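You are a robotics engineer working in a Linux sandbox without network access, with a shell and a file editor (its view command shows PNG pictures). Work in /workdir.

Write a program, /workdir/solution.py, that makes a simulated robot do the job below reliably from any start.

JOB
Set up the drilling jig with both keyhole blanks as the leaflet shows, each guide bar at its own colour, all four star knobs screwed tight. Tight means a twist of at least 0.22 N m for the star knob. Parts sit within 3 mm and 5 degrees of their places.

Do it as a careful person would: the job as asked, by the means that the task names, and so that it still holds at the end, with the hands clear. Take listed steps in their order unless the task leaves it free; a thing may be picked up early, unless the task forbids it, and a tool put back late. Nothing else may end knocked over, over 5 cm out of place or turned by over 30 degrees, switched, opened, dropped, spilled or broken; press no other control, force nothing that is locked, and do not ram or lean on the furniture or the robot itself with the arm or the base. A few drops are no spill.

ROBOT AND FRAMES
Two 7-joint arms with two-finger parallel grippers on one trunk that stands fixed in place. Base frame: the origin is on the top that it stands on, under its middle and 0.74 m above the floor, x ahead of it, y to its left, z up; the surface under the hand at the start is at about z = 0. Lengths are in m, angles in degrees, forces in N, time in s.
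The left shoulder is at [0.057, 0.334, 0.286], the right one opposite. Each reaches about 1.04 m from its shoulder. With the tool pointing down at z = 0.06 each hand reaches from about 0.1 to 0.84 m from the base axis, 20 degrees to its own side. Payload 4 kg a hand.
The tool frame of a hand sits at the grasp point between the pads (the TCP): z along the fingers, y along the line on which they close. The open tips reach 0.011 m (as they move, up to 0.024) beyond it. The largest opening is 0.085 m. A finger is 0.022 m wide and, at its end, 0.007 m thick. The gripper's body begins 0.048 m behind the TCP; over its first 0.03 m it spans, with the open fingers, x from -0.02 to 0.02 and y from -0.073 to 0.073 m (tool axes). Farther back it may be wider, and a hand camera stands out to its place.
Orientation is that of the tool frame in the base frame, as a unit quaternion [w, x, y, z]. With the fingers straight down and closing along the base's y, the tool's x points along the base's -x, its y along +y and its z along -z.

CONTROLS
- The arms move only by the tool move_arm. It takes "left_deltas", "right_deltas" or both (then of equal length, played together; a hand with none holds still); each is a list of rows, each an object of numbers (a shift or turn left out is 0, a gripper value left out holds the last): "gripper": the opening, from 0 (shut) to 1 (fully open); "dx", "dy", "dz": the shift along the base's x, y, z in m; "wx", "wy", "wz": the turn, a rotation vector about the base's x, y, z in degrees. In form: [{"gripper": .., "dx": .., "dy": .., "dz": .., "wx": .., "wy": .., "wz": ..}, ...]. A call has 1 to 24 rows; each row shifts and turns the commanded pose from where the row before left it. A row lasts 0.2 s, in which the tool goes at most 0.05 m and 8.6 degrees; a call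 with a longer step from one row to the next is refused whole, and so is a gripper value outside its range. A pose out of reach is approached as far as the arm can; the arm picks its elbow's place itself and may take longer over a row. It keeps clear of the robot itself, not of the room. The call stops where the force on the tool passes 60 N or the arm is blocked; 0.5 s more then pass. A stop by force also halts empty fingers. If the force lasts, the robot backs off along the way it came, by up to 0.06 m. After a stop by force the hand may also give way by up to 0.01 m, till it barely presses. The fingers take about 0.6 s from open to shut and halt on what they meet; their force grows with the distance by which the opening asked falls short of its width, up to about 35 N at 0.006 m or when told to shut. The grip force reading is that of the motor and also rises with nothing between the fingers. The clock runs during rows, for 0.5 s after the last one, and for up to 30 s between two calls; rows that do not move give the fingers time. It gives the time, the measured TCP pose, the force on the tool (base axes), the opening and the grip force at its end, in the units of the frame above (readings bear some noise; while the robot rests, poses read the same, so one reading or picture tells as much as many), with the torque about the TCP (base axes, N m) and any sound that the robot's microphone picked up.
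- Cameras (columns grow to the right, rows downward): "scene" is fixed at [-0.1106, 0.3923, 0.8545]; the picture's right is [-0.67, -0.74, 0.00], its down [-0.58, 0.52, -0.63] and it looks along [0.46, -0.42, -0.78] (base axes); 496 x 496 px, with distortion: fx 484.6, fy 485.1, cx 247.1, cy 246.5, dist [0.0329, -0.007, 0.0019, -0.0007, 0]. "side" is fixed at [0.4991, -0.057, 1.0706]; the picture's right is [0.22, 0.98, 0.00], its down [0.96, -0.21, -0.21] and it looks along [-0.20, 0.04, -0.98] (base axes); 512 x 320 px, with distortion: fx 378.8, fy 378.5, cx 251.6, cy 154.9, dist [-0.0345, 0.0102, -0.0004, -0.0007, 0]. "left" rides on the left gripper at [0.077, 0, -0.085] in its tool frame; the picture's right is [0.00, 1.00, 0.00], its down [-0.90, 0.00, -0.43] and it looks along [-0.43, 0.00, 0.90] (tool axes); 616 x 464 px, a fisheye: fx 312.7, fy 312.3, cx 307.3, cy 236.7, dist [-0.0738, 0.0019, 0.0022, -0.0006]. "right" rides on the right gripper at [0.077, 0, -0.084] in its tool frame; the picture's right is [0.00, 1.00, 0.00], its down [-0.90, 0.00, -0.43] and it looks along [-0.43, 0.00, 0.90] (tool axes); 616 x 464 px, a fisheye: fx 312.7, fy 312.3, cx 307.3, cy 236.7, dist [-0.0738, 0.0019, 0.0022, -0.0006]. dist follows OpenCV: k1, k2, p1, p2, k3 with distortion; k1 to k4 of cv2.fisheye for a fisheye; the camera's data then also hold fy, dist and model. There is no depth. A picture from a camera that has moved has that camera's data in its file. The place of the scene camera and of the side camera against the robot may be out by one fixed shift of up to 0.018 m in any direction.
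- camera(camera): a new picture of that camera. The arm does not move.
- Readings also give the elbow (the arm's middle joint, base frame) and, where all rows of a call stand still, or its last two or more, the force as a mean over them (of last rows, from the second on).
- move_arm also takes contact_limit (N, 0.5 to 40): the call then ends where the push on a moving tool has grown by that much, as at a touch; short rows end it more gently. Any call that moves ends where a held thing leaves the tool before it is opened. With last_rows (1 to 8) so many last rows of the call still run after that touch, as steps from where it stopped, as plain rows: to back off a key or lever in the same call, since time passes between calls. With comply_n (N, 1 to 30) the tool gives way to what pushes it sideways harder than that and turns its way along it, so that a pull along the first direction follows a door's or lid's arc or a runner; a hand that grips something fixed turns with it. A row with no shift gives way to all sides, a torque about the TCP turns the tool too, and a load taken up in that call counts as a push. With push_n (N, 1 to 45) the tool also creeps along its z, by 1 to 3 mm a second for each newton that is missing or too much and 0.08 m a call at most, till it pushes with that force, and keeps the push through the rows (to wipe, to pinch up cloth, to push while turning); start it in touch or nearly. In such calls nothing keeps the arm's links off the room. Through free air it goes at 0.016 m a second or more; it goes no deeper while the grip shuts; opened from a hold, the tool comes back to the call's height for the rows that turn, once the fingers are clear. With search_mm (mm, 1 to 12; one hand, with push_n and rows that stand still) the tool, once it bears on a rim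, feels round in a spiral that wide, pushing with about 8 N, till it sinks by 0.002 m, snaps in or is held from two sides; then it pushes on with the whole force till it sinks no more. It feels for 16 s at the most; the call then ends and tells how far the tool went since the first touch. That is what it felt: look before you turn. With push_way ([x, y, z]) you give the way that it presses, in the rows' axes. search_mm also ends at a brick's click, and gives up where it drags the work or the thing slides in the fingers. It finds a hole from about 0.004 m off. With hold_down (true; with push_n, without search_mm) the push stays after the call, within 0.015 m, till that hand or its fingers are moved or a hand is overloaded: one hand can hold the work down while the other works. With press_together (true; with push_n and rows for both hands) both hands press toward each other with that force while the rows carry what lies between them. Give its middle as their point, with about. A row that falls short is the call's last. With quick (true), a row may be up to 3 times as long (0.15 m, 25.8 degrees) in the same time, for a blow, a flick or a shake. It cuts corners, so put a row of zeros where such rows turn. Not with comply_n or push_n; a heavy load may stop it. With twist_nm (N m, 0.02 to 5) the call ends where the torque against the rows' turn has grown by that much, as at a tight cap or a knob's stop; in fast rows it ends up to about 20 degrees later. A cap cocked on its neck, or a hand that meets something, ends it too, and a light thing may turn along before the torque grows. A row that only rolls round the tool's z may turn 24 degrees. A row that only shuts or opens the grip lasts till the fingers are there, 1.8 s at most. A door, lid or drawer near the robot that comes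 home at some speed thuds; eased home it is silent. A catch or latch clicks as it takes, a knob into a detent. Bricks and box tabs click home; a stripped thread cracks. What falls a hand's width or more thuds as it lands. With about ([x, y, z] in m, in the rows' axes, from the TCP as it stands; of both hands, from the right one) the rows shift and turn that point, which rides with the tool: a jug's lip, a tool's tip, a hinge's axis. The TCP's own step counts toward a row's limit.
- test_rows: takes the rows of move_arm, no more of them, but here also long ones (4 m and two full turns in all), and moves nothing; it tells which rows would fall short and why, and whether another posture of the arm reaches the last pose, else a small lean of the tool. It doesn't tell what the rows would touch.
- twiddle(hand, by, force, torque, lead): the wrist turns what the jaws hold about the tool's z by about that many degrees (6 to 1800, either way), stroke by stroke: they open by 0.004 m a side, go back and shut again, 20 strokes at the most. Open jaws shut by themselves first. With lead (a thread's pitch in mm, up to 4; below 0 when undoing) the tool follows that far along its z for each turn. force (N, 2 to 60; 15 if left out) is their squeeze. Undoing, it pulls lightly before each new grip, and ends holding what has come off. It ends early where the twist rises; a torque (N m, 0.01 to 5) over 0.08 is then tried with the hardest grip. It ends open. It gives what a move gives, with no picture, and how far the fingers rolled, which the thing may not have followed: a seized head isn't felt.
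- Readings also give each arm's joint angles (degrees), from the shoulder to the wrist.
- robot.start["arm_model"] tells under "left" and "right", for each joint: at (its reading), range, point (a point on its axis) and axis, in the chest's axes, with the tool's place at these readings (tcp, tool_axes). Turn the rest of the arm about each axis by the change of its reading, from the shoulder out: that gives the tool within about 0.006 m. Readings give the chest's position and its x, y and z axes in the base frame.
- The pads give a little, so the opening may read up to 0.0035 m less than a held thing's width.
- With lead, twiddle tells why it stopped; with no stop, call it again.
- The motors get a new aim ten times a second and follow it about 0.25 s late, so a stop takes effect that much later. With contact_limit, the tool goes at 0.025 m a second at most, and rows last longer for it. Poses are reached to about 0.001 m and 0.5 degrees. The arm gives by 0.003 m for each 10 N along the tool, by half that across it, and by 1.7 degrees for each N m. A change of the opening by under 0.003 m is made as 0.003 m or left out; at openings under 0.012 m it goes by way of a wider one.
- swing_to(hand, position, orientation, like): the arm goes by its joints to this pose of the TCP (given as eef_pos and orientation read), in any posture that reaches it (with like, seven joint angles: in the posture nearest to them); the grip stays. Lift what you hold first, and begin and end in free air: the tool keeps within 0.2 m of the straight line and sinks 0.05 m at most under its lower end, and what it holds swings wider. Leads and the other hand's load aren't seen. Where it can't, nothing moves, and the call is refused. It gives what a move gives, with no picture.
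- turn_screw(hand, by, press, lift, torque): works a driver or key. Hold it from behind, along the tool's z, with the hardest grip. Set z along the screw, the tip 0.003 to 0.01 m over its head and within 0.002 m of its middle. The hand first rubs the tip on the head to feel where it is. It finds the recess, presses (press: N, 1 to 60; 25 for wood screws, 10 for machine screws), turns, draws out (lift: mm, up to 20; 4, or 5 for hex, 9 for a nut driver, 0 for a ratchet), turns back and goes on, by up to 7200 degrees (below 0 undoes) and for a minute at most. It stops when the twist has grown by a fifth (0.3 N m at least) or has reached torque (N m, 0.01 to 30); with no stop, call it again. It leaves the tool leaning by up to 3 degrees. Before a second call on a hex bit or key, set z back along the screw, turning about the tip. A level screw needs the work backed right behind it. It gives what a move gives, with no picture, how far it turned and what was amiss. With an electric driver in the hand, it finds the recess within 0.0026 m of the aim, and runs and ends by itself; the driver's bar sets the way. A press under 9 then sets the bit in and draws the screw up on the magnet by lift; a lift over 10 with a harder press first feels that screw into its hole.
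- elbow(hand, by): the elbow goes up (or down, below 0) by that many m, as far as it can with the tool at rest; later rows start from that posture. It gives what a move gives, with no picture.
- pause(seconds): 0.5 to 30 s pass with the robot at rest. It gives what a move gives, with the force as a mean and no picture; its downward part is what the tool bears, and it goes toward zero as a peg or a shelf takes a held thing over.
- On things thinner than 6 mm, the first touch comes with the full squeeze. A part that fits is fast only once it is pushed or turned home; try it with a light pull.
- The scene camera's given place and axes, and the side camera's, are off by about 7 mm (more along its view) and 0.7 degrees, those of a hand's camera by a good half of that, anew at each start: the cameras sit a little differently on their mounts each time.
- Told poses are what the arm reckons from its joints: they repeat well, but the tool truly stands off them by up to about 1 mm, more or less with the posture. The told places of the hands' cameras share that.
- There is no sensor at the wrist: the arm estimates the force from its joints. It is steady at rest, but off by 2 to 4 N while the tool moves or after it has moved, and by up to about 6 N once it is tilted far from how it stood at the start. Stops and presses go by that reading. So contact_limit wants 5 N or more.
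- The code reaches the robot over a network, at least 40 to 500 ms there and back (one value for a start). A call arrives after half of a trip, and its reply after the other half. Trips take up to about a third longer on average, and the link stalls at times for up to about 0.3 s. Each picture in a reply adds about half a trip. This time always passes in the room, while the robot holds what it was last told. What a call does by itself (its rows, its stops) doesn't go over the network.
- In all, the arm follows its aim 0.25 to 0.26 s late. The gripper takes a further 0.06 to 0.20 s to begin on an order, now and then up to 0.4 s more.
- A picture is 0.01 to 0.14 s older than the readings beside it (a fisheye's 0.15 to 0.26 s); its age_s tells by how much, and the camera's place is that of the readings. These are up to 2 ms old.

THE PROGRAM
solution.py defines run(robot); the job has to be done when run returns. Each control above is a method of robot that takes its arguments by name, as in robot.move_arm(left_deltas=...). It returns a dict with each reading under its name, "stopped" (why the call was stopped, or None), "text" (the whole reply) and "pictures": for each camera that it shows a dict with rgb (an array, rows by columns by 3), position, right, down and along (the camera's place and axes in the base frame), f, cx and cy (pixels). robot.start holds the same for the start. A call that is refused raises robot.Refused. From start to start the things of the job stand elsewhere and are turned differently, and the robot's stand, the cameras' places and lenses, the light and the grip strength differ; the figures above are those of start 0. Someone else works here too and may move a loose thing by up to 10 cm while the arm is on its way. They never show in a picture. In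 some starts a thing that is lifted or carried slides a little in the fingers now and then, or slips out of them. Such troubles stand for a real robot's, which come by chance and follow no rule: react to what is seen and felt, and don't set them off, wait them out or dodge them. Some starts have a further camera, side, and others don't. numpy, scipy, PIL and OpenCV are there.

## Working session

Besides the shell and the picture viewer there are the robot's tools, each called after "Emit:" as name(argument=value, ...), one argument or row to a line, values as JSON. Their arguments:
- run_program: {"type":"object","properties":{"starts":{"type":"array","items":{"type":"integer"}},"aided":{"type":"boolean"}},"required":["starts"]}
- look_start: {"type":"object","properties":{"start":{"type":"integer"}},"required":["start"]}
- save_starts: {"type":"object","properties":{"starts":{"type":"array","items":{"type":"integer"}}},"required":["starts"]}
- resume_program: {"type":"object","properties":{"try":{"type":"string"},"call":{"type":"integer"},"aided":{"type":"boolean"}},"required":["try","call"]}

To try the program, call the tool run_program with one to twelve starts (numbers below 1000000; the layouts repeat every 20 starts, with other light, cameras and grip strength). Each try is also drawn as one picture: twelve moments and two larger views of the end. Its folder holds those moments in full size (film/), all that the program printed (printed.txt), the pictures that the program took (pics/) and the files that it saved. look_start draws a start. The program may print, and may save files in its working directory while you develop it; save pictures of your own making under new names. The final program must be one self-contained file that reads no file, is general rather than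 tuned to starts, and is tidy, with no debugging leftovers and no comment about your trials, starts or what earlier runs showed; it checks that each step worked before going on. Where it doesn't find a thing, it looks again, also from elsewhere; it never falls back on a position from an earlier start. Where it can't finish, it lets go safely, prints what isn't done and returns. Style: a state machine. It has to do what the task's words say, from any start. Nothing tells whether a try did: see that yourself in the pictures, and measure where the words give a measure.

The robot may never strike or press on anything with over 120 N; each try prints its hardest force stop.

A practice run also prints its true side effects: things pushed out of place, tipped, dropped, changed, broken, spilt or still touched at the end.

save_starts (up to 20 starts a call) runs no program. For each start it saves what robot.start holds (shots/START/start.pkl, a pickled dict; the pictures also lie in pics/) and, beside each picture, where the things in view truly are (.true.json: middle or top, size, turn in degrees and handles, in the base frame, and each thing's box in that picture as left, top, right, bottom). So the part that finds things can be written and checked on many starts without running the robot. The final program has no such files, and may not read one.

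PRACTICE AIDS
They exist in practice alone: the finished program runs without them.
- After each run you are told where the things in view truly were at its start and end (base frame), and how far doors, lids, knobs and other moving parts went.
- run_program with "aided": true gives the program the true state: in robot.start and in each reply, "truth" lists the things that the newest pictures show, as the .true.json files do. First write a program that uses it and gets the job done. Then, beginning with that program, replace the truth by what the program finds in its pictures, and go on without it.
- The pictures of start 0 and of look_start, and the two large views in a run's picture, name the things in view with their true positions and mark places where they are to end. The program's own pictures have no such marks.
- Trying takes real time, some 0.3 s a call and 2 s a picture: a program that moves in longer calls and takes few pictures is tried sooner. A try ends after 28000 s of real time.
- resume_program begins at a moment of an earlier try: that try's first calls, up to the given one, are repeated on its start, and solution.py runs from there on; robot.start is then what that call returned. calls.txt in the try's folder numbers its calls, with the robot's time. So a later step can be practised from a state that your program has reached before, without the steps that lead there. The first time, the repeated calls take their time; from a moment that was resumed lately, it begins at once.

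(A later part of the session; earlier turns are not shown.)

```bash
cd /workdir && cat src/5_arm* src/6_cell*
```

```text
# ---------------------------------------------------------------- one arm

class Setback(Exception):
    """A step did not work; the state machine looks again and retries."""


Posture = namedtuple("Posture", "joints slack links")
ROW_KEYS = ("dx", "dy", "dz", "wx", "wy", "wz")


def tool_pose(position, yaw, pitch=0.0):
    """A tool that points down; pitch leans its wrist toward the side of its camera."""
    return shift(*position) @ turn(z=yaw) @ turn(y=-pitch) @ POINTING_DOWN


def between(A, B, step):
    """Poses from A (left out) to B, one for each row."""
    way, spin = B[:3, 3] - A[:3, 3], rotation_between(A, B)
    count = int(np.ceil(max(1, np.linalg.norm(way) / step, np.linalg.norm(spin) / (7 * DEG))))
    return [pose(A[:3, 3] + t * way, (turn(*(t * spin)) @ A)[:3, :3]) for t in np.arange(1, count + 1) / count]


def angle_about(axis, a, b):
    return np.arctan2(axis @ np.cross(a, b), a @ b)


class Arm:
    """Moves one hand, and keeps track of the pose that it was last told."""

    def __init__(self, robot, readings, name):
        self.robot, self.readings, self.name = robot, readings, name
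        model = robot.start["arm_model"][name]
        chest = pose(robot.start["chest position"], np.array(robot.start["chest axes"]).T)
        points = apply(chest, model["point"] + [model["tcp"]])
        self.hinges = list(zip(points, np.array(model["axis"]) @ chest[:3, :3].T, np.array(model["at"]) * DEG))
        self.tool = chest @ pose(model["tcp"], Rotation.from_matrix(np.array(model["tool_axes"]).T).as_matrix())
        self.shoulder = np.r_[points[0, :2], points[1, 2]]
        self.upper, self.fore, self.last = np.linalg.norm(np.diff(points[1::2], axis=0), axis=1)
        self.sense = -np.sign(model["axis"][0][2])
        self.aim, self.doubt = self.T, 0.0
        self.mount, self.grey = np.eye(4), np.zeros(3)
        self.plate = None       # the plate's pose as this arm reckons it
        self.calibrated = self.parked = False

    @property
    def T(self):
        w, *xyz = self.readings[self.name + "_orientation"]
        return pose(self.readings[self.name + "_eef_pos"], Rotation.from_quat(xyz + [w]).as_matrix())

    @property
    def opening(self):
        return self.readings[self.name + "_opening"]

    @property
    def joints(self):
        return np.array(self.readings[self.name + "_joint angles"]) * DEG

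    @property
    def force(self):
        return np.array(self.readings[self.name + "_wrist_force"])

    def bearing(self, T):
        wrist = T[:3, 3] - self.last * T[:3, 2] - self.shoulder
        return np.arctan2(wrist[1], wrist[0])

    def posture(self, T):
        """The joint angles for a tool pose with the elbow up, the reach to spare, and the elbow and wrist."""
        wrist = T[:3, 3] - self.last * T[:3, 2]
        way = wrist - self.shoulder
        span = np.linalg.norm(way)
        slack = min(span - 0.248, self.upper + self.fore - 0.008 - span, np.hypot(*way[:2]) - 0.1)
        lift = np.arccos(np.clip((span ** 2 + self.upper ** 2 - self.fore ** 2) / (2 * span * self.upper), -1, 1))
        hinge = unit(np.cross(UP, way))
        upper = (turn(*(-lift * hinge))[:3, :3]) @ way / span
        elbow = self.shoulder + self.upper * upper
        fore = unit(wrist - elbow)
        bend = unit(np.cross(fore, T[:3, 2]))
        bend *= np.sign(bend @ hinge + 1e-9)
        joints = np.array([-self.sense * self.bearing(T), angle_about(hinge, UP, upper), 0,
                           angle_about(hinge, upper, fore), self.sense * angle_about(fore, hinge, bend),
                           angle_about(bend, fore, T[:3, 2]), self.sense * angle_about(T[:3, 2], bend, -T[:3, 1])])
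        return Posture(joints, min(slack, (112 * DEG - abs(joints[5])) * 0.3), (elbow, wrist))

    def forward(self, joints):
        """The tool's pose, and the elbow and wrist, at these joint angles."""
        T, points = np.eye(4), []
        for (point, axis, zero), angle in zip(self.hinges, joints):
            points.append(apply(T, point))
            T = T @ shift(*point) @ turn(*((angle - zero) * axis)) @ shift(*-point)
        return T @ self.tool, (points[3], points[5])

    def spine(self, links):
        """Points along the middle of the upper arm and the forearm."""
        elbow, wrist = links
        return np.vstack([np.linspace(self.shoulder, elbow, 7)[2:], np.linspace(elbow, wrist, 7)[1:]])

    def call(self, control, **arguments):
        try:
            reply = getattr(self.robot, control)(**arguments)
        except self.robot.Refused as refusal:
            raise Setback(f"{control} was refused: {refusal}") from None
        self.readings.update({key: value for key, value in reply.items() if key != "pictures"})
        return reply

    def rows(self, poses):
        steps = zip([self.aim] + poses, poses)
        return [dict(zip(ROW_KEYS, map(float, np.r_[B[:3, 3] - A[:3, 3], rotation_between(A, B) / DEG])))
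                for A, B in steps]

    def forget_aim(self):
        self.aim, self.doubt = self.T, 10.0

    def follow(self, poses, free=True, opening=None, **options):
        """Run through the poses, one row each; gives why the arm stopped, or None.

        After a free move the reading scatters about the aim, so it refines what is known of the aim.
        """
        while poses:
            part, poses = poses[:24], poses[24:]
            rows = self.rows(part)
            if opening is not None:
                rows[0]["gripper"] = float(np.clip(opening / FULL_OPENING, 0, 1))
            stopped = self.call("move_arm", **{self.name + "_deltas": rows}, **options)["stopped"]
            if stopped or "push_n" in options or "comply_n" in options:
                self.forget_aim()
                return stopped
            self.aim = part[-1]
        if free:
            gain = (self.doubt + 0.05) / (self.doubt + 1.05)
            self.aim = pose(self.aim[:3, 3] + gain * (self.T - self.aim)[:3, 3],
                            (turn(*gain * rotation_between(self.aim, self.T)) @ self.aim)[:3, :3])
            self.doubt = gain
        return None

    def move(self, goal, step=0.025, **options):
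        return self.follow(between(self.aim, goal, step), **options)

    def glide(self, goal, step=0.025, **options):
        """A straight move on which nothing should be met."""
        stopped = self.move(goal, step, **options)
        if stopped:
            raise Setback("stopped on the way: " + stopped)

    def grip(self, opening):
        self.follow([self.aim], free=False, opening=opening)

    def swing(self, goal, joints):
        x, y, z, w = Rotation.from_matrix(goal[:3, :3]).as_quat()
        stopped = self.call("swing_to", hand=self.name, position=goal[:3, 3].tolist(), orientation=[w, x, y, z],
                            like=(joints / DEG).tolist())["stopped"]
        self.forget_aim()
        if stopped:
            raise Setback("stopped on the way: " + stopped)

    def press(self, force, **options):
        """Push straight down until the hand sinks no further."""
        self.follow([self.aim] * (2 if options else 10), push_n=force, push_way=[0, 0, -1], **options)

    def lower(self, z, limit):
        """Go straight down to height z; gives whether something was met before that."""
        return bool(self.move(shift(z=min(z - self.aim[2, 3], -MM)) @ self.aim, 4 * MM, contact_limit=limit))

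    def solids(self):
        elbow, wrist = self.forward(self.joints)[1]
        return [rod(self.shoulder, elbow, 0.05), rod(elbow, wrist, 0.05)] + placed(HAND_BODY, self.T)


# ---------------------------------------------------------------- both arms among the obstacles

BODY_POINTS = np.vstack([box.skin(20 * MM) for box in HAND_BODY])
LOW_THINGS = 0.032      # loose parts and their holders are all lower than this
IMPOSSIBLE = 100.0      # a cost that rules a choice out


@lru_cache(maxsize=64)
def finger_points(opening, pitch):
    return np.vstack([box.skin(pitch) for box in finger_boxes(opening)])


def distances(points, boxes, most):
    """The least distance from the points to each box that may lie within `most` of them."""
    middle = (points.min(axis=0) + points.max(axis=0))[None] / 2
    radius = np.linalg.norm(points - middle, axis=1).max()
    return [box.distance(points).min() for box in boxes if box.distance(middle)[0] < radius + most]


def clearance(points, boxes, most=0.03):
    return min([most] + distances(points, boxes, most))


def penalty(room, wanted, needed):
    """A cost that rises as the room shrinks below what is wanted, and is impossible below what is needed."""
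    return 4 * max(0.0, 1 - room / wanted) ** 2 + (IMPOSSIBLE + 1e4 * (needed - room) if room < needed else 0)


class Cell:
    """Chooses poses and paths for the hands; one works while the other is parked."""

    def __init__(self, robot):
        self.robot, self.readings = robot, dict(robot.start)
        self.arms = [Arm(robot, self.readings, name) for name in ("left", "right")]
        self.arm = None
        self.plate = np.eye(4)
        self.leaflets = []
        self.jig = PLATE.solids + STUD_SOLIDS       # in the plate's frame; grows as parts go on
        self.pins = []                              # the pins that still stand in their block
        self.failed_grips = []                      # tool poses at which taking a part didn't work
        self.random = np.random.default_rng(0)

    def other(self, arm):
        return self.arms[arm is self.arms[0]]

    def furniture(self):
        bases = [cylinder(52, (0, 350)).at(shift(*arm.shoulder[:2])) for arm in self.arms]
        return TRUNK + bases + self.leaflets

    def obstacles(self):
        return self.furniture() + placed(self.jig + [WALL] + FAR_ENDS, self.plate) + self.pins

    def link_room(self, arm, links):
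        return clearance(arm.spine(links), TRUNK + [WALL.at(self.plate)] + self.leaflets, 0.1) - 0.05

    def reach_cost(self, arm, T):
        """How awkward the pose is for this arm: reach, wrist range, and its links near the trunk or the wall."""
        joints, slack, links = arm.posture(T)
        return (penalty(slack, 0.04, 0.0) + penalty(np.pi - abs(joints[6]), 40 * DEG, 12 * DEG)
                + penalty(abs(joints[5]), 20 * DEG, 0.0) + penalty(self.link_room(arm, links), 0.03, 0.005))

    def body_cost(self, T, boxes, wanted=0.015):
        return penalty(clearance(apply(T, BODY_POINTS), boxes, wanted), wanted, 4 * MM)

    def change_cost(self, arm, T):
        """The bother of getting there: waking a parked arm, and turning the wrist."""
        return 1.5 * (arm is not self.arm) + 0.25 * abs(arm.posture(T).joints[6] - arm.joints[6])

    # ------------------------------------------------------------ paths

    def routes(self, arm, goal, height, tries):
        """Ways to the goal as (straight moves out, postures to swing through, straight moves in), the plain one first."""
        def lifted(T, z):
            return shift(z=max(0.0, z - T[2, 3])) @ T

        def aside(T, attempt):
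            return shift(*self.random.normal(0, 0.04, 2)) @ T if attempt > 8 and self.random.random() < 0.4 else T

        for attempt in range(tries):
            z = height + [0, 0.04, 0.1, 0.17][attempt % 4]
            out, into = aside(arm.aim, attempt), aside(goal, attempt)
            first, last = arm.posture(lifted(out, z)), arm.posture(lifted(into, z))
            postures = [arm.joints + wrap(first.joints - arm.posture(arm.aim).joints), last.joints]
            if attempt > 3 and self.random.random() < 0.7:
                via = np.array([np.interp(self.random.random(), (0, 1), pair) for pair in zip(*postures)])
                T = shift(*self.random.normal(0, 0.03 + attempt * MM, 2)) @ arm.forward(via)[0]
                middle = arm.posture(lifted(T, z))
                if middle.slack < 0:
                    continue
                postures.insert(1, np.r_[middle.joints[:6], via[6]])
            yield [out, lifted(out, z)], postures, [lifted(into, z), into, goal]

    def find_route(self, arm, goal, load, opening, tries):
        boxes = self.obstacles() + self.other(arm).solids()
        cloud = np.vstack([BODY_POINTS] + [finger_points(round(width, 3), 12 * MM) for width in (arm.opening, opening)]
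                          + [box.skin(8 * MM) for box in load])
        ends = [(T[:3, 3], clearance(apply(T, cloud), boxes)) for T in (arm.aim, goal)]
        slack = min(0.0, arm.posture(arm.aim).slack - 0.005)
        link_room = min(0.005, self.link_room(arm, arm.forward(arm.joints)[1]) - 0.005)
        hang = -min(apply(pose(rotation=T[:3, :3]), cloud)[:, 2].min() for T in (arm.aim, goal))
        height = max(box.T[2, 3] + box.half[2] for box in self.jig) + 0.022

        def clear(T):
            needed = min([0.012] + [room - 2 * MM + 0.1 * np.linalg.norm(T[:3, 3] - end) for end, room in ends])
            return clearance(apply(T, cloud), boxes) >= needed

        def straight(corners):
            return all(arm.posture(T).slack >= slack and abs(arm.posture(T).joints[6]) < 173 * DEG and clear(T)
                       for A, B in zip(corners, corners[1:]) if not np.allclose(A, B) for T in between(A, B, 0.015))

        def swung(postures):
            for a, b in zip(postures, postures[1:]):
                count = int((np.abs(b - a) * [0.6, 0.6, 0.4, 0.5, 0.3, 0.3, 0.12]).max() / 0.015) + 2
                for T, links in map(arm.forward, np.linspace(a, b, count)[1:]):
                    if (apply(T, cloud)[:, 2].min() < LOW_THINGS + 0.025 or not clear(T)
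                            or self.link_room(arm, links) < link_room):
                        return False
            return True

        near = apart(arm.aim, goal) < 0.03 and np.linalg.norm(rotation_between(arm.aim, goal)) < 20 * DEG
        if near and min(arm.aim[2, 3], goal[2, 3]) - hang > LOW_THINGS + 0.01 and straight([arm.aim, goal]):
            return [], [], [goal]
        for out, postures, into in self.routes(arm, goal, height + hang, tries):
            if straight([arm.aim] + out) and straight(into) and swung(postures):
                return out, postures, into
        raise Setback("no clear path")

    def fly(self, arm, goal, load=(), opening=None, tries=120):
        """Take the hand, with the boxes it holds (tool frame), through free air to the goal."""
        out, postures, into = self.find_route(arm, goal, load, opening or arm.opening, tries)
        for T in out:
            if not np.allclose(T, arm.aim, atol=MM):
                arm.glide(T)
        hops = [joints for a, b in zip(postures, postures[1:])
                for joints in np.linspace(a, b, int(np.abs(b - a)[:2].max() / (55 * DEG)) + 2)[1:]]
        for joints in hops:
            arm.swing(into[0] if joints is hops[-1] else arm.forward(joints)[0], joints)
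        for A, B in zip(into, into[1:-1]):
            if not np.allclose(A, B, atol=MM) and not np.allclose(B, goal, atol=MM):
                arm.glide(B)
        arm.glide(goal, opening=opening)
        if np.linalg.norm((arm.T - goal)[:3, 3]) > 5 * MM or np.linalg.norm(rotation_between(arm.T, goal)) > 3 * DEG:
            arm.forget_aim()
            raise Setback("the hand fell short")

    def travel(self, arm, goal, load=(), opening=None):
        self.park(self.other(arm))
        self.arm, arm.parked = arm, False
        self.fly(arm, goal, load, opening)

    def park(self, arm):
        """Swing an arm to its own side, as far round as the room allows."""
        outward = np.sign(arm.shoulder[1] - self.other(arm).shoulder[1])
        for bearing, (radius, z) in itertools.product(np.arange(90, -31, -15) * DEG * outward, [(0.3, 0.3), (0.24, 0.43)]):
            if arm.parked:
                return
            place = apply(planar(*arm.shoulder[:2], bearing), [radius, 0, z])
            poses = [tool_pose(place, yaw) for yaw in np.arange(0, 360, 20) * DEG]
            T = min(poses, key=lambda T: self.reach_cost(arm, T) + self.change_cost(arm, T)
                    + self.body_cost(T, self.obstacles(), 0.03))
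            try:
                self.find_route(arm, T, (), arm.opening, 1)
            except Setback:
                continue
            self.fly(arm, T)
            arm.parked = True
        if not arm.parked:
            raise Setback(f"the {arm.name} arm can't move aside")

    # ------------------------------------------------------------ looking

    def look(self):
        """A picture by the working hand, once it is at rest."""
        arm = self.arm
        arm.call("pause", seconds=0.5)
        data = arm.call("camera", camera=arm.name)["pictures"][arm.name]
        in_the_way = placed(finger_boxes(arm.opening) + [PALM], arm.T) + self.other(arm).solids()[:2]
        return Picture(data, arm.mount, arm.grey, in_the_way)

    def view(self, point, height):
        """A picture from about `height` straight above the point, by whichever hand gets there best."""
        boxes, options = self.obstacles(), []
        for yaw, (extra, back, pitch, cost) in itertools.product(
                np.arange(0, 360, 15) * DEG + self.random.uniform(0, 15 * DEG),
                [(0, 0, -12, 0), (0.04, 0, -12, 1), (0.02, 0.025, 0, 1.5), (0.05, -0.02, -25, 3), (0.09, 0.02, -8, 3),
                 (0.04, 0.08, 12, 5), (0.06, 0.13, 25, 8)]):
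            T = tool_pose((0, 0, 0), yaw, pitch * DEG)
            eye = apply(planar(*point[:2], yaw), [-back, 0, height + extra])
            T[:3, 3] = eye - T[:3, :3] @ CAMERA_AT
            options += [(cost + self.reach_cost(arm, T) + self.change_cost(arm, T), arm, T)
                        for arm in self.arms if arm.calibrated]
        fingers, costed = finger_points(FULL_OPENING, 12 * MM), []
        for cost, arm, T in sorted(options, key=lambda option: option[0]):
            if cost < IMPOSSIBLE and sum(other[0] < cost for other in costed) < 3:
                cost += self.body_cost(T, boxes, 0.03) + penalty(clearance(apply(T, fingers), boxes), 0.03, 0.01)
                costed.append((cost, arm, T))
        for cost, arm, T in sorted(costed, key=lambda option: option[0])[:3]:
            if cost < IMPOSSIBLE:
                try:
                    self.travel(arm, T, opening=FULL_OPENING)
                    return self.look()
                except Setback as setback:
                    print("looking from elsewhere:", setback)
        raise Setback("no hand can look there")

    def calibrate(self, arm):
        """Turn the wrist alone above the plate to learn how the camera sits; gives the pictures."""
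        toward = unit(np.r_[(arm.shoulder - self.plate[:3, 3])[:2], 0])
        places = [np.r_[self.plate[:2, 3], 0.19] + toward * d for d in (0, 0.03, -0.03, 0.06, -0.06, 0.09, 0.12, 0.15)]
        places = [place for place in places if arm.posture(tool_pose(place, 0)).slack > 0.03]
        if not places:
            raise Setback("the plate is out of reach")
        bearing = arm.bearing(tool_pose(places[0], 0))
        rolls = np.array([125, 0, -125]) * DEG * np.sign(arm.joints[6] + 1e-6)
        goals = [tool_pose(places[0], bearing + np.pi - arm.sense * roll) for roll in rolls]
        self.travel(arm, goals[0], opening=FULL_OPENING)
        joints, views = arm.posture(goals[0]).joints, []
        for roll, goal in zip(rolls, goals):
            arm.swing(goal, np.r_[joints[:6], roll])
            picture = self.look()
            found = measure_plate(picture, self.plate)
            if found is not None:
                views.append((picture, found))
        if len(views) < 2:
            raise Setback("the plate isn't in the pictures")
        mount, plate, error = solve_mount(views)
        note(f"{arm.name} camera: {mm(mount[:3, 3])} plate {show(plate)} {error:.2f} {len(views)}")  # DEV
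        if error > 0.6:
            raise Setback("the pictures of the plate disagree")
        middle = apply(plate, np.c_[circle(25 * MM), np.full(24, PLATE_TOP * MM)])
        arm.mount, arm.grey = mount, np.median([picture.colour_at(middle) for picture, _ in views
                                                if picture.shows(middle).any()], axis=0)
        self.plate = arm.plate = planar(*plate[:2, 3], heading(plate))
        arm.calibrated = True
        for picture, _ in views:
            picture.regrade(arm.grey)
        return [picture for picture, _ in views]
```

```bash
cd /workdir && cat src/7_grips* 
```

```text
# ---------------------------------------------------------------- how parts are gripped

Grip = namedtuple("Grip", "tool width gap cost")            # tool: in the part's frame; gap: the room beside each pad
Plan = namedtuple("Plan", "cost arm grip source goal")      # source, goal: the part's pose when taken and when let go
Sighting = namedtuple("Sighting", "pose clutter neighbours")
HOVER = shift(z=0.05)
HALF_FINGER = 11 * MM
SMALL_GRIPS = {PIN: (8, 18), BUSH: (16, 10), KNOB: (30, 9.5)}       # width, and how far down the fingers go
FIRST_TURN = 150 * DEG      # a knob is turned this far before the fingers first let go of it


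def pinch(place, yaw, pitch, width, depth, slide=0.0):
    """The tool pose with the pads on both sides of `place` and their lowest corners `depth` below it."""
    T = tool_pose((0, 0, 0), yaw, pitch)
    side = 1 if pitch >= 0 else -1
    corner = T[:3, :3] @ [side * HALF_FINGER, 0, tip_reach(width)]
    lead = side * HALF_FINGER * max(0.0, 1 - abs(pitch) / (45 * DEG)) + slide
    T[:3, 3] = place - depth * UP - lead * np.array([np.cos(yaw), np.sin(yaw), 0]) - corner
    return T


def upright_grips(kind):
    """Grips from above."""
    pitches, slides, gap = (0, 10, -10, 20, -20, 30, -30), (0,), 3.5
    if kind is BLANK:       # one finger goes into the keyhole, the other on the sloping outer edge
        spots = [(-4.2, side * 25.85, side * 5 + flip, 0) for side in (1, -1) for flip in (0, 180)]
        width, depth, gap, pitches = 39.4, 5.5, 2.3, pitches[:3]
    elif kind in SMALL_GRIPS:
        spots, (width, depth) = [(0, 0, 0, 0)], SMALL_GRIPS[kind]
        slides = (0,) if kind is PIN else (0, 4, -4, 7, -7)
    else:
        spots = [(0, side * y, yaw, (y / 30) ** 2) for y in (0, 22, 28, 40, 55) for side in (1, -1) for yaw in (90, -90)]
        width, depth = np.ptp(kind.outline[:, 0]), 8.0
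    return [Grip(pinch(np.array([x * MM, y * MM, kind.height]), yaw * DEG, pitch * DEG, width * MM, depth * MM, slide * MM),
                 width * MM, gap * MM, cost + abs(pitch) / 7 + abs(slide) / 3)
            for (x, y, yaw, cost), pitch, slide in itertools.product(spots, pitches, slides)]


def toppled_grips(kind, how):
    """Grips on a small part that isn't upright; the leaning ones let the hand give it a quarter turn."""
    rest, width = RESTS[kind][how], SMALL_GRIPS[kind][0] * MM
    place = apply(rest, apply(inverse(RESTS[kind][LYING]), [0, 0, 0]) * [0, 0, 1])
    if kind is KNOB and how == LYING:       # on its side it stands on two lobes and is gripped on two others
        width = 32.6 * MM
    grips = []
    for yaw, pitch, slide in itertools.product((0, 180), (0, 15, -15, 30, 35, -30, -45, -55, -60), range(-6, 7, 2)):
        T = pinch(place, yaw * DEG, pitch * DEG, width, min(place[2] - 1.2 * MM, 9 * MM), slide * MM)
        across, _, along = apply(inverse(T), place)
        bite = min(tip_reach(width) - along, HALF_FINGER - abs(across))
        if bite > 1.5 * MM:
            grips.append(Grip(inverse(rest) @ T, width, 4 * MM, abs(pitch) / 20 + penalty(bite, 6 * MM, 0)))
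    return grips


def twins(kind, T, period):
    """The poses in which the part looks as it does at T, when it may be turned by `period` about its axis."""
    ends = [T, T @ RESTS[PIN][UPSIDE_DOWN]] if kind is PIN else [T]
    return [end @ turn(z=yaw) for end in ends for yaw in np.arange(0, 2 * np.pi - 1e-6, period or 15 * DEG)]


def holds_on(kind, T):
    """The ways to take the part at T, as (its pose, a grip)."""
    how = attitude(T)
    if kind not in RESTS:
        return [(T, grip) for grip in upright_grips(kind)]
    sources = [twin for twin in twins(kind, T, 2 * np.pi if how == LYING else kind.period) if attitude(twin) == how]
    return list(itertools.product(sources, upright_grips(kind) if how == UPRIGHT else toppled_grips(kind, how)))


def stance_cost(cell, arm, T, opening, boxes, clutter):
    """How cramped the hand is when it grips or lets go at T."""
    cost = (cell.reach_cost(arm, T) + cell.reach_cost(arm, HOVER @ T)) / 2 if T[2, 2] < -0.3 else IMPOSSIBLE
    if cost > IMPOSSIBLE / 2:
        return cost + IMPOSSIBLE
    fingers, body = apply(T, finger_points(round(opening, 4), 3 * MM)), apply(T, BODY_POINTS)
    gaps = distances(fingers, boxes, 0.01) + (clutter.distances(fingers) if clutter else [])
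    room = min(clutter.distances(body) + [body[:, 2].min()]) if clutter else body[:, 2].min() - LOW_THINGS
    return (cost + sum(penalty(gap, 7 * MM, 0.5 * MM) for gap in gaps) + penalty(fingers[:, 2].min(), 2 * MM, MM)
            + penalty(room, 15 * MM, 4 * MM) + cell.body_cost(T, boxes) + cell.body_cost(HOVER @ T, boxes))


def best_plan(cell, sighting, holds, goals, clutter=None, screwing=False):
    """The cheapest arm, hold and goal, or None; `clutter` is what stands round the goals."""
    boxes, known = cell.obstacles(), {}
    best = Plan(IMPOSSIBLE, None, None, None, None)

    def setting_cost(arm, grip, goal, roll):
        T = goal @ grip.tool
        key = (arm.name, *np.round(T[:3].ravel(), 3))
        if key not in known:
            known[key] = stance_cost(cell, arm, T, grip.width + 5 * MM, boxes, clutter), arm.posture(T).joints[6]
        cost, new_roll = known[key]
        return cost + 0.15 * abs(new_roll - roll) + screwing * 2 * abs(new_roll - arm.sense * FIRST_TURN / 2)

    picks = [(grip.cost + cell.change_cost(arm, source @ grip.tool), arm, source, grip)
             for arm in cell.arms if arm.calibrated for source, grip in holds]
    for cost, arm, source, grip in sorted(picks, key=lambda pick: pick[0]):
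        if cost >= best.cost:
            break
        T = source @ grip.tool
        cost += stance_cost(cell, arm, T, grip.width + 2 * grip.gap, boxes + sighting.neighbours, sighting.clutter)
        cost += 4 * sum(np.allclose(T, failed, atol=0.1) and apart(T, failed) < 5 * MM for failed in cell.failed_grips)
        if cost < best.cost:
            roll = arm.posture(T).joints[6]
            for goal in goals:
                total = cost + setting_cost(arm, grip, goal, roll)
                if total < best.cost:
                    best = Plan(total, arm, grip, source, goal)
    return best if best.arm else None


def seating_plan(cell, kind, sighting, seat):
    """A plan that takes the part straight to its seat, or None."""
    holds = holds_on(kind, sighting.pose)
    if kind is KNOB:        # it must be turned about the tool's own axis
        holds = [(source, grip) for source, grip in holds if attitude(source) == UPRIGHT and grip.cost == 0]
    return best_plan(cell, sighting, holds, twins(kind, seat, 0 if kind is KNOB else kind.period), screwing=kind is KNOB)


def relay_plan(cell, kind, sighting, seat, floor):
    """A plan that sets the part down on free table, more nearly upright if need be, from where it can go to its seat."""
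    area, radius = WORK_AREA.at(cell.plate), np.linalg.norm(kind.outline, axis=1).max() * MM
    ranked = []
    for place in floor.grid.points(0.0)[::10, ::10].reshape(-1, 1, 3):
        room = floor.distances(place)[0] - radius
        if room > 0.03 and area.distance(place)[0] < -0.05:
            hand = tool_pose(place[0] + 0.04 * UP, 0)
            slack = min(arm.posture(hand).slack for arm in cell.arms)
            ranked.append((-30 * min(room, 0.08) - 10 * min(slack, 0.05) + 5 * apart(hand, seat), pose(place[0])))
    spots = []
    for _, T in sorted(ranked, key=lambda spot: spot[0]):
        if len(spots) < 5 and all(apart(T, other) > 0.05 for other in spots):
            spots.append(T)
    spots = [T for T in spots if any(seating_plan(cell, kind, Sighting(T @ turn(z=yaw), floor, []), seat)
                                     for yaw in (0, np.pi / 2))]
    how = attitude(sighting.pose)
    for rest in RESTS[kind][max(how - 1, 0):how + 1] if kind in RESTS else [np.eye(4)]:
        for T in spots:
            goals = [T @ turn(z=yaw) @ rest for yaw in np.arange(0, 360, 20) * DEG]
            plan = best_plan(cell, sighting, holds_on(kind, sighting.pose), goals, floor)
            if plan:
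                return plan
    return None
```

```bash
cd /workdir && cat src/8_job* dev/devhead.py dev/devtail.py build.py exp.py
```

```text
# ---------------------------------------------------------------- the job

# seat: the part's final pose in the plate's frame.  entry: how far above it the part first meets the jig.
# caught: below this height it is guided and needs no more searching.
Step = namedtuple("Step", "kind seat entry caught")


def steps(kind, places, z, entry, caught):
    return [Step(kind, shift(x * MM, y * MM, z * MM), entry * MM, caught * MM) for x, y in places]


LAYER, BAR_TOP, BUSH_SINK = 9.7, 57.0, 9.5
PIN_TOP = PLATE_TOP - PIN_SINK + PIN.height / MM
LEAFLET_STEPS = (
    steps(PIN, PIN_HOLES, PLATE_TOP - PIN_SINK, PIN_SINK, 8)
    + steps(STRIP, [(x, 0) for x in ROW.values()], PLATE_TOP, STUD_TOP - PLATE_TOP, 3)
    + [step for z in PLATE_TOP + LAYER * np.array([1, 2]) for step in steps(BLANK, [(1.0, 0)], z, PIN_TOP - z, 2)]
    + [step for colour, x in ROW.items() for step in steps(BARS[colour], [(x, 0)], BAR_TOP - 29, STUD_TOP - BAR_TOP + 29, 3)]
    + steps(BUSH, [(x, side * BUSH_Y[colour]) for colour, x in ROW.items() for side in (1, -1)],
            BAR_TOP - BUSH_SINK, BUSH_SINK, 6)
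    + steps(KNOB, STUDS, BAR_TOP, STUD_TOP - BAR_TOP, 9))

SURVEY_PLACES = [(x, y) for y in (0.33, 0.1, -0.15, -0.4) for x in (-0.15, 0.15)]
IN_HAND = np.array([2 * MM, 0.4 * MM, 1 * MM, 0.005, 0.02, 0.005])      # how freely a held thing is fitted, tool axes
PLATE_PLAY = np.array([0.8 * MM, 0.8 * MM, 0.4 * MM, 0.001, 0.001, 0.004])
PUSH_FIT = 35.0         # N, for pins and bushes
THREAD_PITCH = 1.25     # mm
TIGHT = 0.45            # N m, twice what the job asks for
MOST_SETBACKS = 10      # for one part


class State(Enum):
    CALIBRATE = auto()
    SURVEY = auto()
    NEXT_STEP = auto()
    FIND = auto()
    PLAN = auto()
    MAKE_ROOM = auto()
    PICK = auto()
    LINE_UP = auto()
    SEAT = auto()
    SCREW = auto()
    SET_DOWN = auto()
    LET_GO = auto()
    CHECK = auto()
    RECOVER = auto()
    FINISH = auto()
    STOPPED = auto()


class Job:
    """The state machine: each state is a method that gives the next state."""

    def __init__(self, robot):
        self.robot, self.cell = robot, Cell(robot)
        self.todo = list(LEAFLET_STEPS)
        self.album, self.leads = [], {}
        self.sighting = self.plan_made = self.block = None
        self.held = None        # the pose of the part in the tool's frame
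        self.home = None        # the tool's pose with that part seated
        self.relaying = False   # the part is on its way to the table, not to the jig
        self.setbacks = self.surveys = 0

    def run(self, state=State.CALIBRATE):
        while state is not State.STOPPED:
            try:
                state = getattr(self, state.name.lower())()
            except Setback as setback:
                print(f"{state.name}: {setback}")
                state = State.STOPPED if state is State.FINISH else State.RECOVER
            checkpoint(self, state)  # DEV

    @property
    def step(self):
        return self.todo[0]

    @property
    def arm(self):
        return self.cell.arm

    def screens(self):
        """What hides the table, or shows colours that are not those of loose parts."""
        return self.cell.furniture() + placed(self.cell.jig, self.cell.plate)

    # ------------------------------------------------------------ getting to know the table

    def calibrate(self):
        cell, grid = self.cell, Grid((0.3, 0), 0.8, 4 * MM)
        found = [hit for data in self.robot.start["pictures"].values() for hit in spot_plate(Picture(data), grid)]
        if not found:
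            raise Setback("the plate isn't in sight")
        cell.plate = max(found, key=lambda hit: hit[0])[1]
        for arm in cell.arms:
            self.album += cell.calibrate(arm)
        return State.SURVEY

    def lookouts(self, near):
        """Places from above which the table can be seen, the nearest first; they differ in each survey."""
        places = [np.r_[place + self.cell.random.normal(0, 0.04 * min(self.surveys, 2), 2), 0] for place in SURVEY_PLACES]
        return sorted(apply(self.cell.plate, places), key=lambda place: np.linalg.norm(place - near))

    def survey(self):
        """Look over the whole table from high up."""
        cell = self.cell
        if self.surveys:
            self.album = []
        for place in self.lookouts(self.arm.shoulder):
            try:
                self.album.append(cell.view(place, 0.38))
            except Setback as setback:
                print("survey:", setback)
        cell.leaflets = cell.leaflets or find_leaflets(self.album, cell.plate)
        self.leads, self.surveys = {}, self.surveys + 1
        return State.FIND if self.surveys > 1 else State.NEXT_STEP

    def leads_to(self, kind):
        """Places where the survey shows something like this kind, the likeliest first."""
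        if kind not in self.leads:
            level = RACK_TOP * MM if kind is BLANK else 0.0
            hits = [hit for picture in self.album
                    for hit in spot(kind, picture, Grid(picture.eye, 0.3, 2.5 * MM), level, self.screens(), 0.45)]
            hits = [hit for hit in hits if WORK_AREA.at(self.cell.plate).distance(hit[1][None, :3, 3])[0] < 0]
            spacing = 0.02 if kind in RESTS else 0.035
            ranked = sorted(((score + 0.02 * sum(apart(T, other) < spacing for _, other in hits)
                              - max(0.0, apart(T, self.cell.plate) - 0.4), T) for score, T in hits),
                            key=lambda hit: -hit[0])
            kept = []
            for _, T in ranked:
                if all(apart(T, other) > spacing for other in kept):
                    kept.append(T)
            self.leads[kind] = [T[:3, 3] for T in kept[:7]]
        return self.leads[kind]

    # ------------------------------------------------------------ one part

    def next_step(self):
        self.setbacks, self.cell.failed_grips = 0, []
        if not self.todo:
            return State.FINISH
        note(f"== {len(LEAFLET_STEPS) - len(self.todo)} {self.step.kind.name} call {self.robot.n}")  # DEV
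        return State.FIND

    def find(self):
        """Look closely at the likeliest place for the next part."""
        kind, cell = self.step.kind, self.cell
        sought = PIN_BLOCK if kind is PIN else kind
        leads = self.leads_to(sought)
        if not leads:
            self.setbacks += 3
            if self.setbacks > MOST_SETBACKS:
                raise Setback(f"no {kind.name} is to be found")
            return State.SURVEY
        place = leads.pop(0)
        picture = cell.view(place, 0.2 if sought.period < 2 else 0.23)
        poses = examine(sought, picture, place, self.screens())
        if not poses:
            return State.FIND
        T = poses[0]
        middle = apply(T, [0, 0, sought.height / 2])
        leads[:] = [middle] + [lead for lead in leads if apart(pose(lead), T) > 0.02]
        if apart(pose(middle), pose(place)) > 0.035:
            return State.FIND
        if kind is PIN:
            pins = find_pins(picture, T)
            if not pins:
                leads.pop(0)
                return State.FIND
            self.block, T = T, pins[0]
            cell.pins = [box.at(other) for other in pins[1:] for box in PIN.solids]
        knobs = [box.at(other) for other in examine(KNOB, picture, middle, self.screens())
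                 if kind is not KNOB or apart(other, T) > 0.01 for box in KNOB.solids]
        self.sighting = Sighting(T, clutter_round(picture, middle, self.screens() + placed(kind.solids, T)), knobs)
        return State.PLAN

    def plan(self):
        self.plan_made = seating_plan(self.cell, self.step.kind, self.sighting, self.cell.plate @ self.step.seat)
        self.relaying = self.plan_made is None
        return State.MAKE_ROOM if self.relaying else State.PICK

    def make_room(self):
        """No hand can take the part straight to its seat: find free table on which to put it for a better grip."""
        kind, seat = self.step.kind, self.cell.plate @ self.step.seat
        self.setbacks += 1
        for place in self.lookouts(apply(self.cell.plate, [0, -0.2, 0]))[:4]:
            floor = not_bare(self.cell.view(place, 0.38), self.screens())
            self.plan_made = relay_plan(self.cell, kind, self.sighting, seat, floor)
            if self.plan_made:
                return State.PICK
        raise Setback(f"no hand can take the {kind.name} from where it is")

    def pick(self):
        """Measure the part again from just above, go down round it, shut the fingers and lift it."""
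        kind, cell, (_, arm, grip, T, _) = self.step.kind, self.cell, self.plan_made
        p = self.plan_made; note(f"   plan {arm.name} cost {p.cost:.1f} grip {show(grip.tool @ POINTING_DOWN)}" + f" relay to {show(p.goal)}" * self.relaying)  # DEV
        cell.failed_grips.append(T @ grip.tool)
        cell.travel(arm, HOVER @ T @ grip.tool, opening=grip.width + 2 * grip.gap)
        picture = cell.look()
        if attitude(T) != UPRIGHT:
            rest = RESTS[kind][attitude(T)]
            fit = silhouette_fit(kind, picture, (T @ inverse(rest))[:3, 3], rest)
        elif kind is PIN:
            fit = measure(PIN_BLOCK, picture, self.block, 3 * MM, cell.pins + placed(PIN.solids, T))
            fit = Fit(fit.pose @ inverse(self.block) @ T, fit.score, fit.count)
        else:
            fit = measure(kind, picture, T, 4 * MM, self.screens())
        note(f"   again {show(inverse(T) @ fit.pose)} {fit.score:.2f} {fit.count}")  # DEV
        spin = rotation_between(T, fit.pose)[2]
        if fit.score < 0.5 or apart(fit.pose, T) > 4 * MM or abs(spin) > 15 * DEG:
            raise Setback(f"the {kind.name} isn't where it was")
        T = pose(np.r_[fit.pose[:2, 3], T[2, 3]], (turn(z=spin) @ T)[:3, :3])
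        arm.glide(shift(z=0.035) @ T @ grip.tool)
        if arm.move(T @ grip.tool, 5 * MM, contact_limit=7) and (arm.T - T @ grip.tool)[2, 3] > 1.5 * MM:
            raise Setback("the fingers met something")
        tool = arm.T
        arm.grip(0.0)
        note(f"   gripped {arm.opening * 1e3:.1f} off {show(inverse(T @ grip.tool) @ tool)}")  # DEV
        if not self.holding():
            raise Setback(f"the fingers didn't close on the {kind.name}")
        slip = inverse(tool) @ T @ grip.tool        # the pads put right all but what lies in their plane
        self.held = shift(slip[0, 3], 0, slip[2, 3]) @ turn(y=rotation_between(np.eye(4), slip)[1]) @ inverse(grip.tool)
        self.plan_made = self.plan_made._replace(source=T)
        if kind is not PIN:
            self.leads[kind].pop(0)
        arm.glide(shift(z=0.03) @ arm.aim, 8 * MM)
        return State.SET_DOWN if self.relaying else State.LINE_UP

    def holding(self):
        return -4.5 * MM < self.arm.opening - self.plan_made.grip.width < 2.5 * MM

    def load(self):
        return placed(self.step.kind.solids, self.held)

    def line_up(self):
        """Carry the part over its seat, and measure it and the plate in one picture."""
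        (kind, _, entry, _), arm, cell = self.step, self.arm, self.cell
        seat = inverse(cell.plate) @ self.plan_made.goal
        cell.travel(arm, shift(z=entry + 0.015) @ arm.plate @ seat @ inverse(self.held), self.load())
        picture, T = cell.look(), arm.T @ self.held
        plate = picture.fit(PLATE.edges, arm.plate, PLATE_PLAY, (4, 3, 2), placed(cell.jig[1:], arm.plate) + placed(kind.solids, T))
        part = picture.fit(kind.edges, T, IN_HAND, (6, 4, 2), frame=arm.T)
        note(f"   at seat {mm((plate.pose @ seat - arm.plate @ seat)[:3, 3])} {plate.score:.2f} {plate.count}; held {show(inverse(arm.T) @ part.pose @ inverse(self.held))} {part.score:.2f} {part.count} open {arm.opening * 1e3:.1f} call {self.robot.n}")  # DEV
        if kind.period > 2 and part.score > 0.5:
            self.held = inverse(arm.T) @ part.pose
        seen = plate.pose if plate.score > 0.8 else arm.plate
        self.home = planar(*seen[:2, 3], heading(seen)) @ seat @ inverse(self.held)
        return State.SEAT

    def height(self):
        return self.arm.T[2, 3] - self.home[2, 3]

    def seat(self):
        """Lower the part; wherever it is held up, feel round for the way on."""
        (kind, _, entry, caught), arm = self.step, self.arm
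        arm.glide(shift(z=entry + 4 * MM) @ self.home)
        for searches in range(4):
            arm.lower(self.home[2, 3] - 3 * MM, 8)
            note(f"   down {show(arm.T @ inverse(self.home)).split(']')[1]}] {mm((arm.T - self.home)[:3, 3])} F {arm.force}")  # DEV
            if self.height() < caught or not self.holding() or searches == 3:
                break
            arm.press(12, search_mm=4)
            note(f"   searched {show(arm.T @ inverse(self.home)).split(']')[1]}] {mm((arm.T - self.home)[:3, 3])} F {arm.force}")  # DEV
        if self.height() >= caught or not self.holding():
            raise Setback(f"the {kind.name} doesn't go home")
        if kind in (PIN, BUSH):
            arm.press(PUSH_FIT)
            note(f"   pressed {mm((arm.T - self.home)[:3, 3])} F {arm.force}")  # DEV
        return State.SCREW if kind is KNOB else State.LET_GO

    def screw(self):
        """Start the thread, try it with a light pull, then screw the knob down."""
        arm = self.arm
        arm.follow([arm.aim @ turn(z=angle) for angle in np.linspace(0, FIRST_TURN, 11)[1:]], push_n=6)
        start = arm.aim
        note(f"   turned {mm((arm.T - self.home)[:3, 3])} q7 {arm.joints[6] / DEG:.0f}")  # DEV
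        pulled = arm.move(shift(z=4 * MM) @ start, MM, contact_limit=12)
        note(f"   pulled {mm((arm.T - self.home)[:3, 3])} {bool(pulled)}")  # DEV
        if not pulled:
            raise Setback("the thread hasn't caught")
        self.held = None
        for _ in range(6):
            reply = arm.call("twiddle", hand=arm.name, by=1800, force=25, torque=TIGHT, lead=THREAD_PITCH)
            arm.forget_aim()
            note(f"   twiddle {mm((arm.T - self.home)[:3, 3])} {reply['fingers rolled']} {reply['stopped']}")  # DEV
            if reply["stopped"]:
                break
        if "torque asked for" not in str(reply["stopped"]):
            raise Setback(f"the knob isn't tight: {reply['stopped']}")
        return State.LET_GO

    def set_down(self):
        arm, T = self.arm, self.plan_made.goal @ inverse(self.held)
        self.cell.travel(arm, shift(z=0.035) @ T, self.load())
        arm.lower(T[2, 3] - 8 * MM, 6)
        note(f"   set down {mm((arm.T - T)[:3, 3])}")  # DEV
        if self.step.kind is not PIN:
            self.leads_to(self.step.kind).insert(0, self.plan_made.goal[:3, 3])
        return State.LET_GO

    def let_go(self):
        arm = self.arm
        arm.grip(max(arm.opening, self.plan_made.grip.width + 5 * MM))
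        self.held = None
        arm.glide(shift(z=0.035 if self.step.kind in RESTS else 0.05) @ arm.aim, 0.01)
        return State.FIND if self.relaying else State.CHECK

    def check(self):
        """Small parts are felt for, large ones looked at."""
        (kind, seat, *_), cell = self.step, self.cell
        if kind in RESTS:
            seated = abs(self.feel_top()) < 2.5 * MM
        else:
            seated = self.shows_seated(cell.look()) or self.shows_seated(cell.view(apply(cell.plate, seat[:3, 3]), 0.24))
        if not seated:
            raise Setback(f"the {kind.name} isn't in its place")
        cell.jig, cell.pins = cell.jig + placed(kind.solids, seat), cell.pins if kind is PIN else []
        self.todo.pop(0)
        return State.NEXT_STEP

    def shows_seated(self, picture):
        kind, T = self.step.kind, self.arm.plate @ self.step.seat
        fit = measure(kind, picture, T, 3 * MM, placed(STUD_SOLIDS, self.arm.plate))
        note(f"   check {show(inverse(T) @ fit.pose)} {fit.score:.2f} {fit.count}")  # DEV
        return fit.score > 0.5 and np.linalg.norm((fit.pose - T)[:3, 3]) < 3.5 * MM

    def feel_top(self):
        """Put the shut fingertips on the part; gives how far its top is above where it should be."""
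        (kind, seat, *_), arm = self.step, self.arm
        top, axes = apply(arm.plate @ seat, kind.height * UP), arm.aim[:3, :3]
        lean = -np.sign(axes[2, 0]) if abs(axes[2, 0]) > 0.08 else 0.0
        T = pose(top - axes @ [lean * HALF_FINGER, 0, tip_reach(0.0)], axes)
        arm.glide(pose(np.r_[T[:2, 3], arm.aim[2, 3]], axes), opening=0.0)
        met = arm.lower(T[2, 3] - 4 * MM, 6)
        if met and kind is not KNOB and arm.T[2, 3] > T[2, 3] + 1.2 * MM:
            arm.press(PUSH_FIT)
        above = arm.T[2, 3] - T[2, 3]
        note(f"   felt {above * 1e3:.1f} {met}")  # DEV
        arm.glide(shift(z=0.02) @ arm.aim)
        return above

    # ------------------------------------------------------------ trouble and the end

    def recover(self):
        """Get the hand clear, then go on from what it holds, or look for the part again."""
        arm, self.setbacks = self.arm, self.setbacks + 1
        note(f"   recover call {self.robot.n} at {show(arm.T @ POINTING_DOWN)} open {arm.opening * 1e3:.1f}")  # DEV
        if self.setbacks > MOST_SETBACKS or arm is None:
            return State.FINISH
        arm.forget_aim()
        lost = self.held is not None and not self.holding()
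        if lost:
            print(f"the {self.step.kind.name} has left the fingers")
            place, self.held = (arm.T @ self.held)[:3, 3], None
            if self.step.kind is not PIN:
                self.leads_to(self.step.kind).insert(0, place * [1, 1, 0])
        if self.held is None and self.plan_made and arm.opening < self.plan_made.grip.width + 5 * MM:
            arm.grip(max(arm.opening + 5 * MM, self.plan_made.grip.width + 5 * MM))
        if arm.T[2, 3] < 0.14:
            arm.move(HOVER @ arm.aim, 0.01, contact_limit=30)
        if lost: self.cell.look(); self.cell.view(place, 0.25)  # DEV
        if not self.surveys:
            return State.CALIBRATE
        if self.held is None:
            return State.FIND
        if self.relaying or self.setbacks % 3 == 0:
            self.relaying, self.plan_made = True, self.plan_made._replace(goal=self.plan_made.source)
            return State.SET_DOWN
        return State.LINE_UP

    def finish(self):
        if self.todo:
            print("Not done:", ", ".join(step.kind.name for step in self.todo))
        for arm in self.cell.arms:
            self.cell.park(arm)
        return State.STOPPED


def run(robot):
    Job(robot).run()


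# DEVTOOLS
import pickle, time, os
LOG = []
def note(*a): print(*a)
def mm(v): return '[' + ' '.join(f'{x * 1e3:.1f}' for x in np.ravel(v)) + ']'
def show(T): return mm(T[:3, 3]) + '[' + ' '.join(f'{x / DEG:.1f}' for x in rotation_between(np.eye(4), T)) + ']'
class Logged:
    def __init__(s, robot):
        s.r = robot; s.start = robot.start; s.Refused = robot.Refused; s.n = 0; s.f = open('log.txt', 'w')
    def __getattr__(s, name):
        def call(**k):
            s.n += 1
            d = {a: (f"{len(v)}rows " + ' '.join(f"{q}={sum(r.get(q, 0) for r in v) * (1e3 if q[0] == 'd' else 1):.1f}" for q in ROW_KEYS) + f" g={v[0].get('gripper')}" if a.endswith('deltas') else np.round(v, 3).tolist() if isinstance(v, (list, float)) else v) for a, v in k.items()}
            try: r = getattr(s.r, name)(**k)
            except s.Refused as e:
                print(s.n, name, d, 'REFUSED', e, file=s.f, flush=True); raise
            h = k.get('hand') or k.get('camera') or ('left' if 'left_deltas' in k else 'right' if 'right_deltas' in k else getattr(s, '__dict__').get('h', 'left')); s.h = h
            if name not in ('pause', 'camera') and h + '_eef_pos' in r:
                extra = ' | '.join(l for l in r['text'].split('\n') if not l.split(':')[0].strip() in r and l.strip())
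                print(s.n, f"t={r['clock']}", name, d, '->', mm(r[h + '_eef_pos']), 'F', r[h + '_wrist_force'], 'M', r[h + '_ft_torque'], 'open', r[h + '_opening'], 'q', r[h + '_joint angles'], extra, file=s.f, flush=True)
            elif name == 'camera': print(s.n, 'camera', h, file=s.f, flush=True)
            return r
        return call

def checkpoint(job, state):
    if state in (State.NEXT_STEP,) or SAVE_ALL:
        r = job.robot
        job.robot = job.cell.robot = None
        for a in job.cell.arms: a.robot = None
        album = job.album
        for p in album: p._classes = None
        try:
            s = job.sighting; job.sighting = None
            d = dict(n=r.n, state=state.name, todo=len(job.todo), plate=job.cell.plate, leaflets=[(b.T, b.half) for b in job.cell.leaflets],
                     arms={a.name: dict(mount=a.mount, grey=a.grey, plate=a.plate, parked=a.parked, calibrated=a.calibrated) for a in job.cell.arms},
                     arm=job.cell.arm.name, mount={a.name: a.mount for a in job.cell.arms}, grey={a.name: a.grey for a in job.cell.arms})
            pickle.dump(d, open('cal.pkl', 'wb')); pickle.dump(d, open(f'ck{len(LEAFLET_STEPS) - len(job.todo):02d}.pkl', 'wb'))
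        finally:
            job.robot = job.cell.robot = r; job.sighting = s
            for a in job.cell.arms: a.robot = r
SAVE_ALL = False

def run(robot):
    t0 = time.process_time()
    robot = Logged(robot)
    job = Job(robot)
    if RESUME:
        d = pickle.loads(RESUME); c = job.cell
        robot.n = d['n']; c.plate, c.leaflets = d['plate'], [Box(*b) for b in d['leaflets']]
        for a in c.arms:
            a.__dict__.update(d['arms'][a.name])
            if a.name == d['arm']: c.arm = a
        while len(job.todo) > d['todo']:
            s = job.todo.pop(0); c.jig = c.jig + placed(s.kind.solids, s.seat)
        job.run(State.SURVEY)
    else:
        job.run()
    print('left', len(job.todo), 'cpu', round(time.process_time() - t0))
import sys,glob,re,pickle
src=''.join(open(f).read() for f in sorted(glob.glob('src/*.py')))
if sys.argv[1:]==['final']:
    out=''.join(l for l in src.splitlines(True) if not l.rstrip().endswith('# DEV'))
else:
    res=open(sys.argv[1],'rb').read() if sys.argv[1:] else None
    if res: print('resume at call',pickle.loads(res)['n'])
    out=src+open('dev/devhead.py').read()+f'RESUME = {res!r}\n'+open('dev/devtail.py').read()
compile(out,'solution.py','exec'); open('solution.py','w').write(out)
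import sys,glob
src=''.join(open(f).read() for f in sorted(glob.glob('src/*.py')))
out=src+open('dev/devhead.py').read()+'\ndef checkpoint(*a): pass\n'+open(sys.argv[1]).read()
compile(out,'solution.py','exec'); open('solution.py','w').write(out)
```

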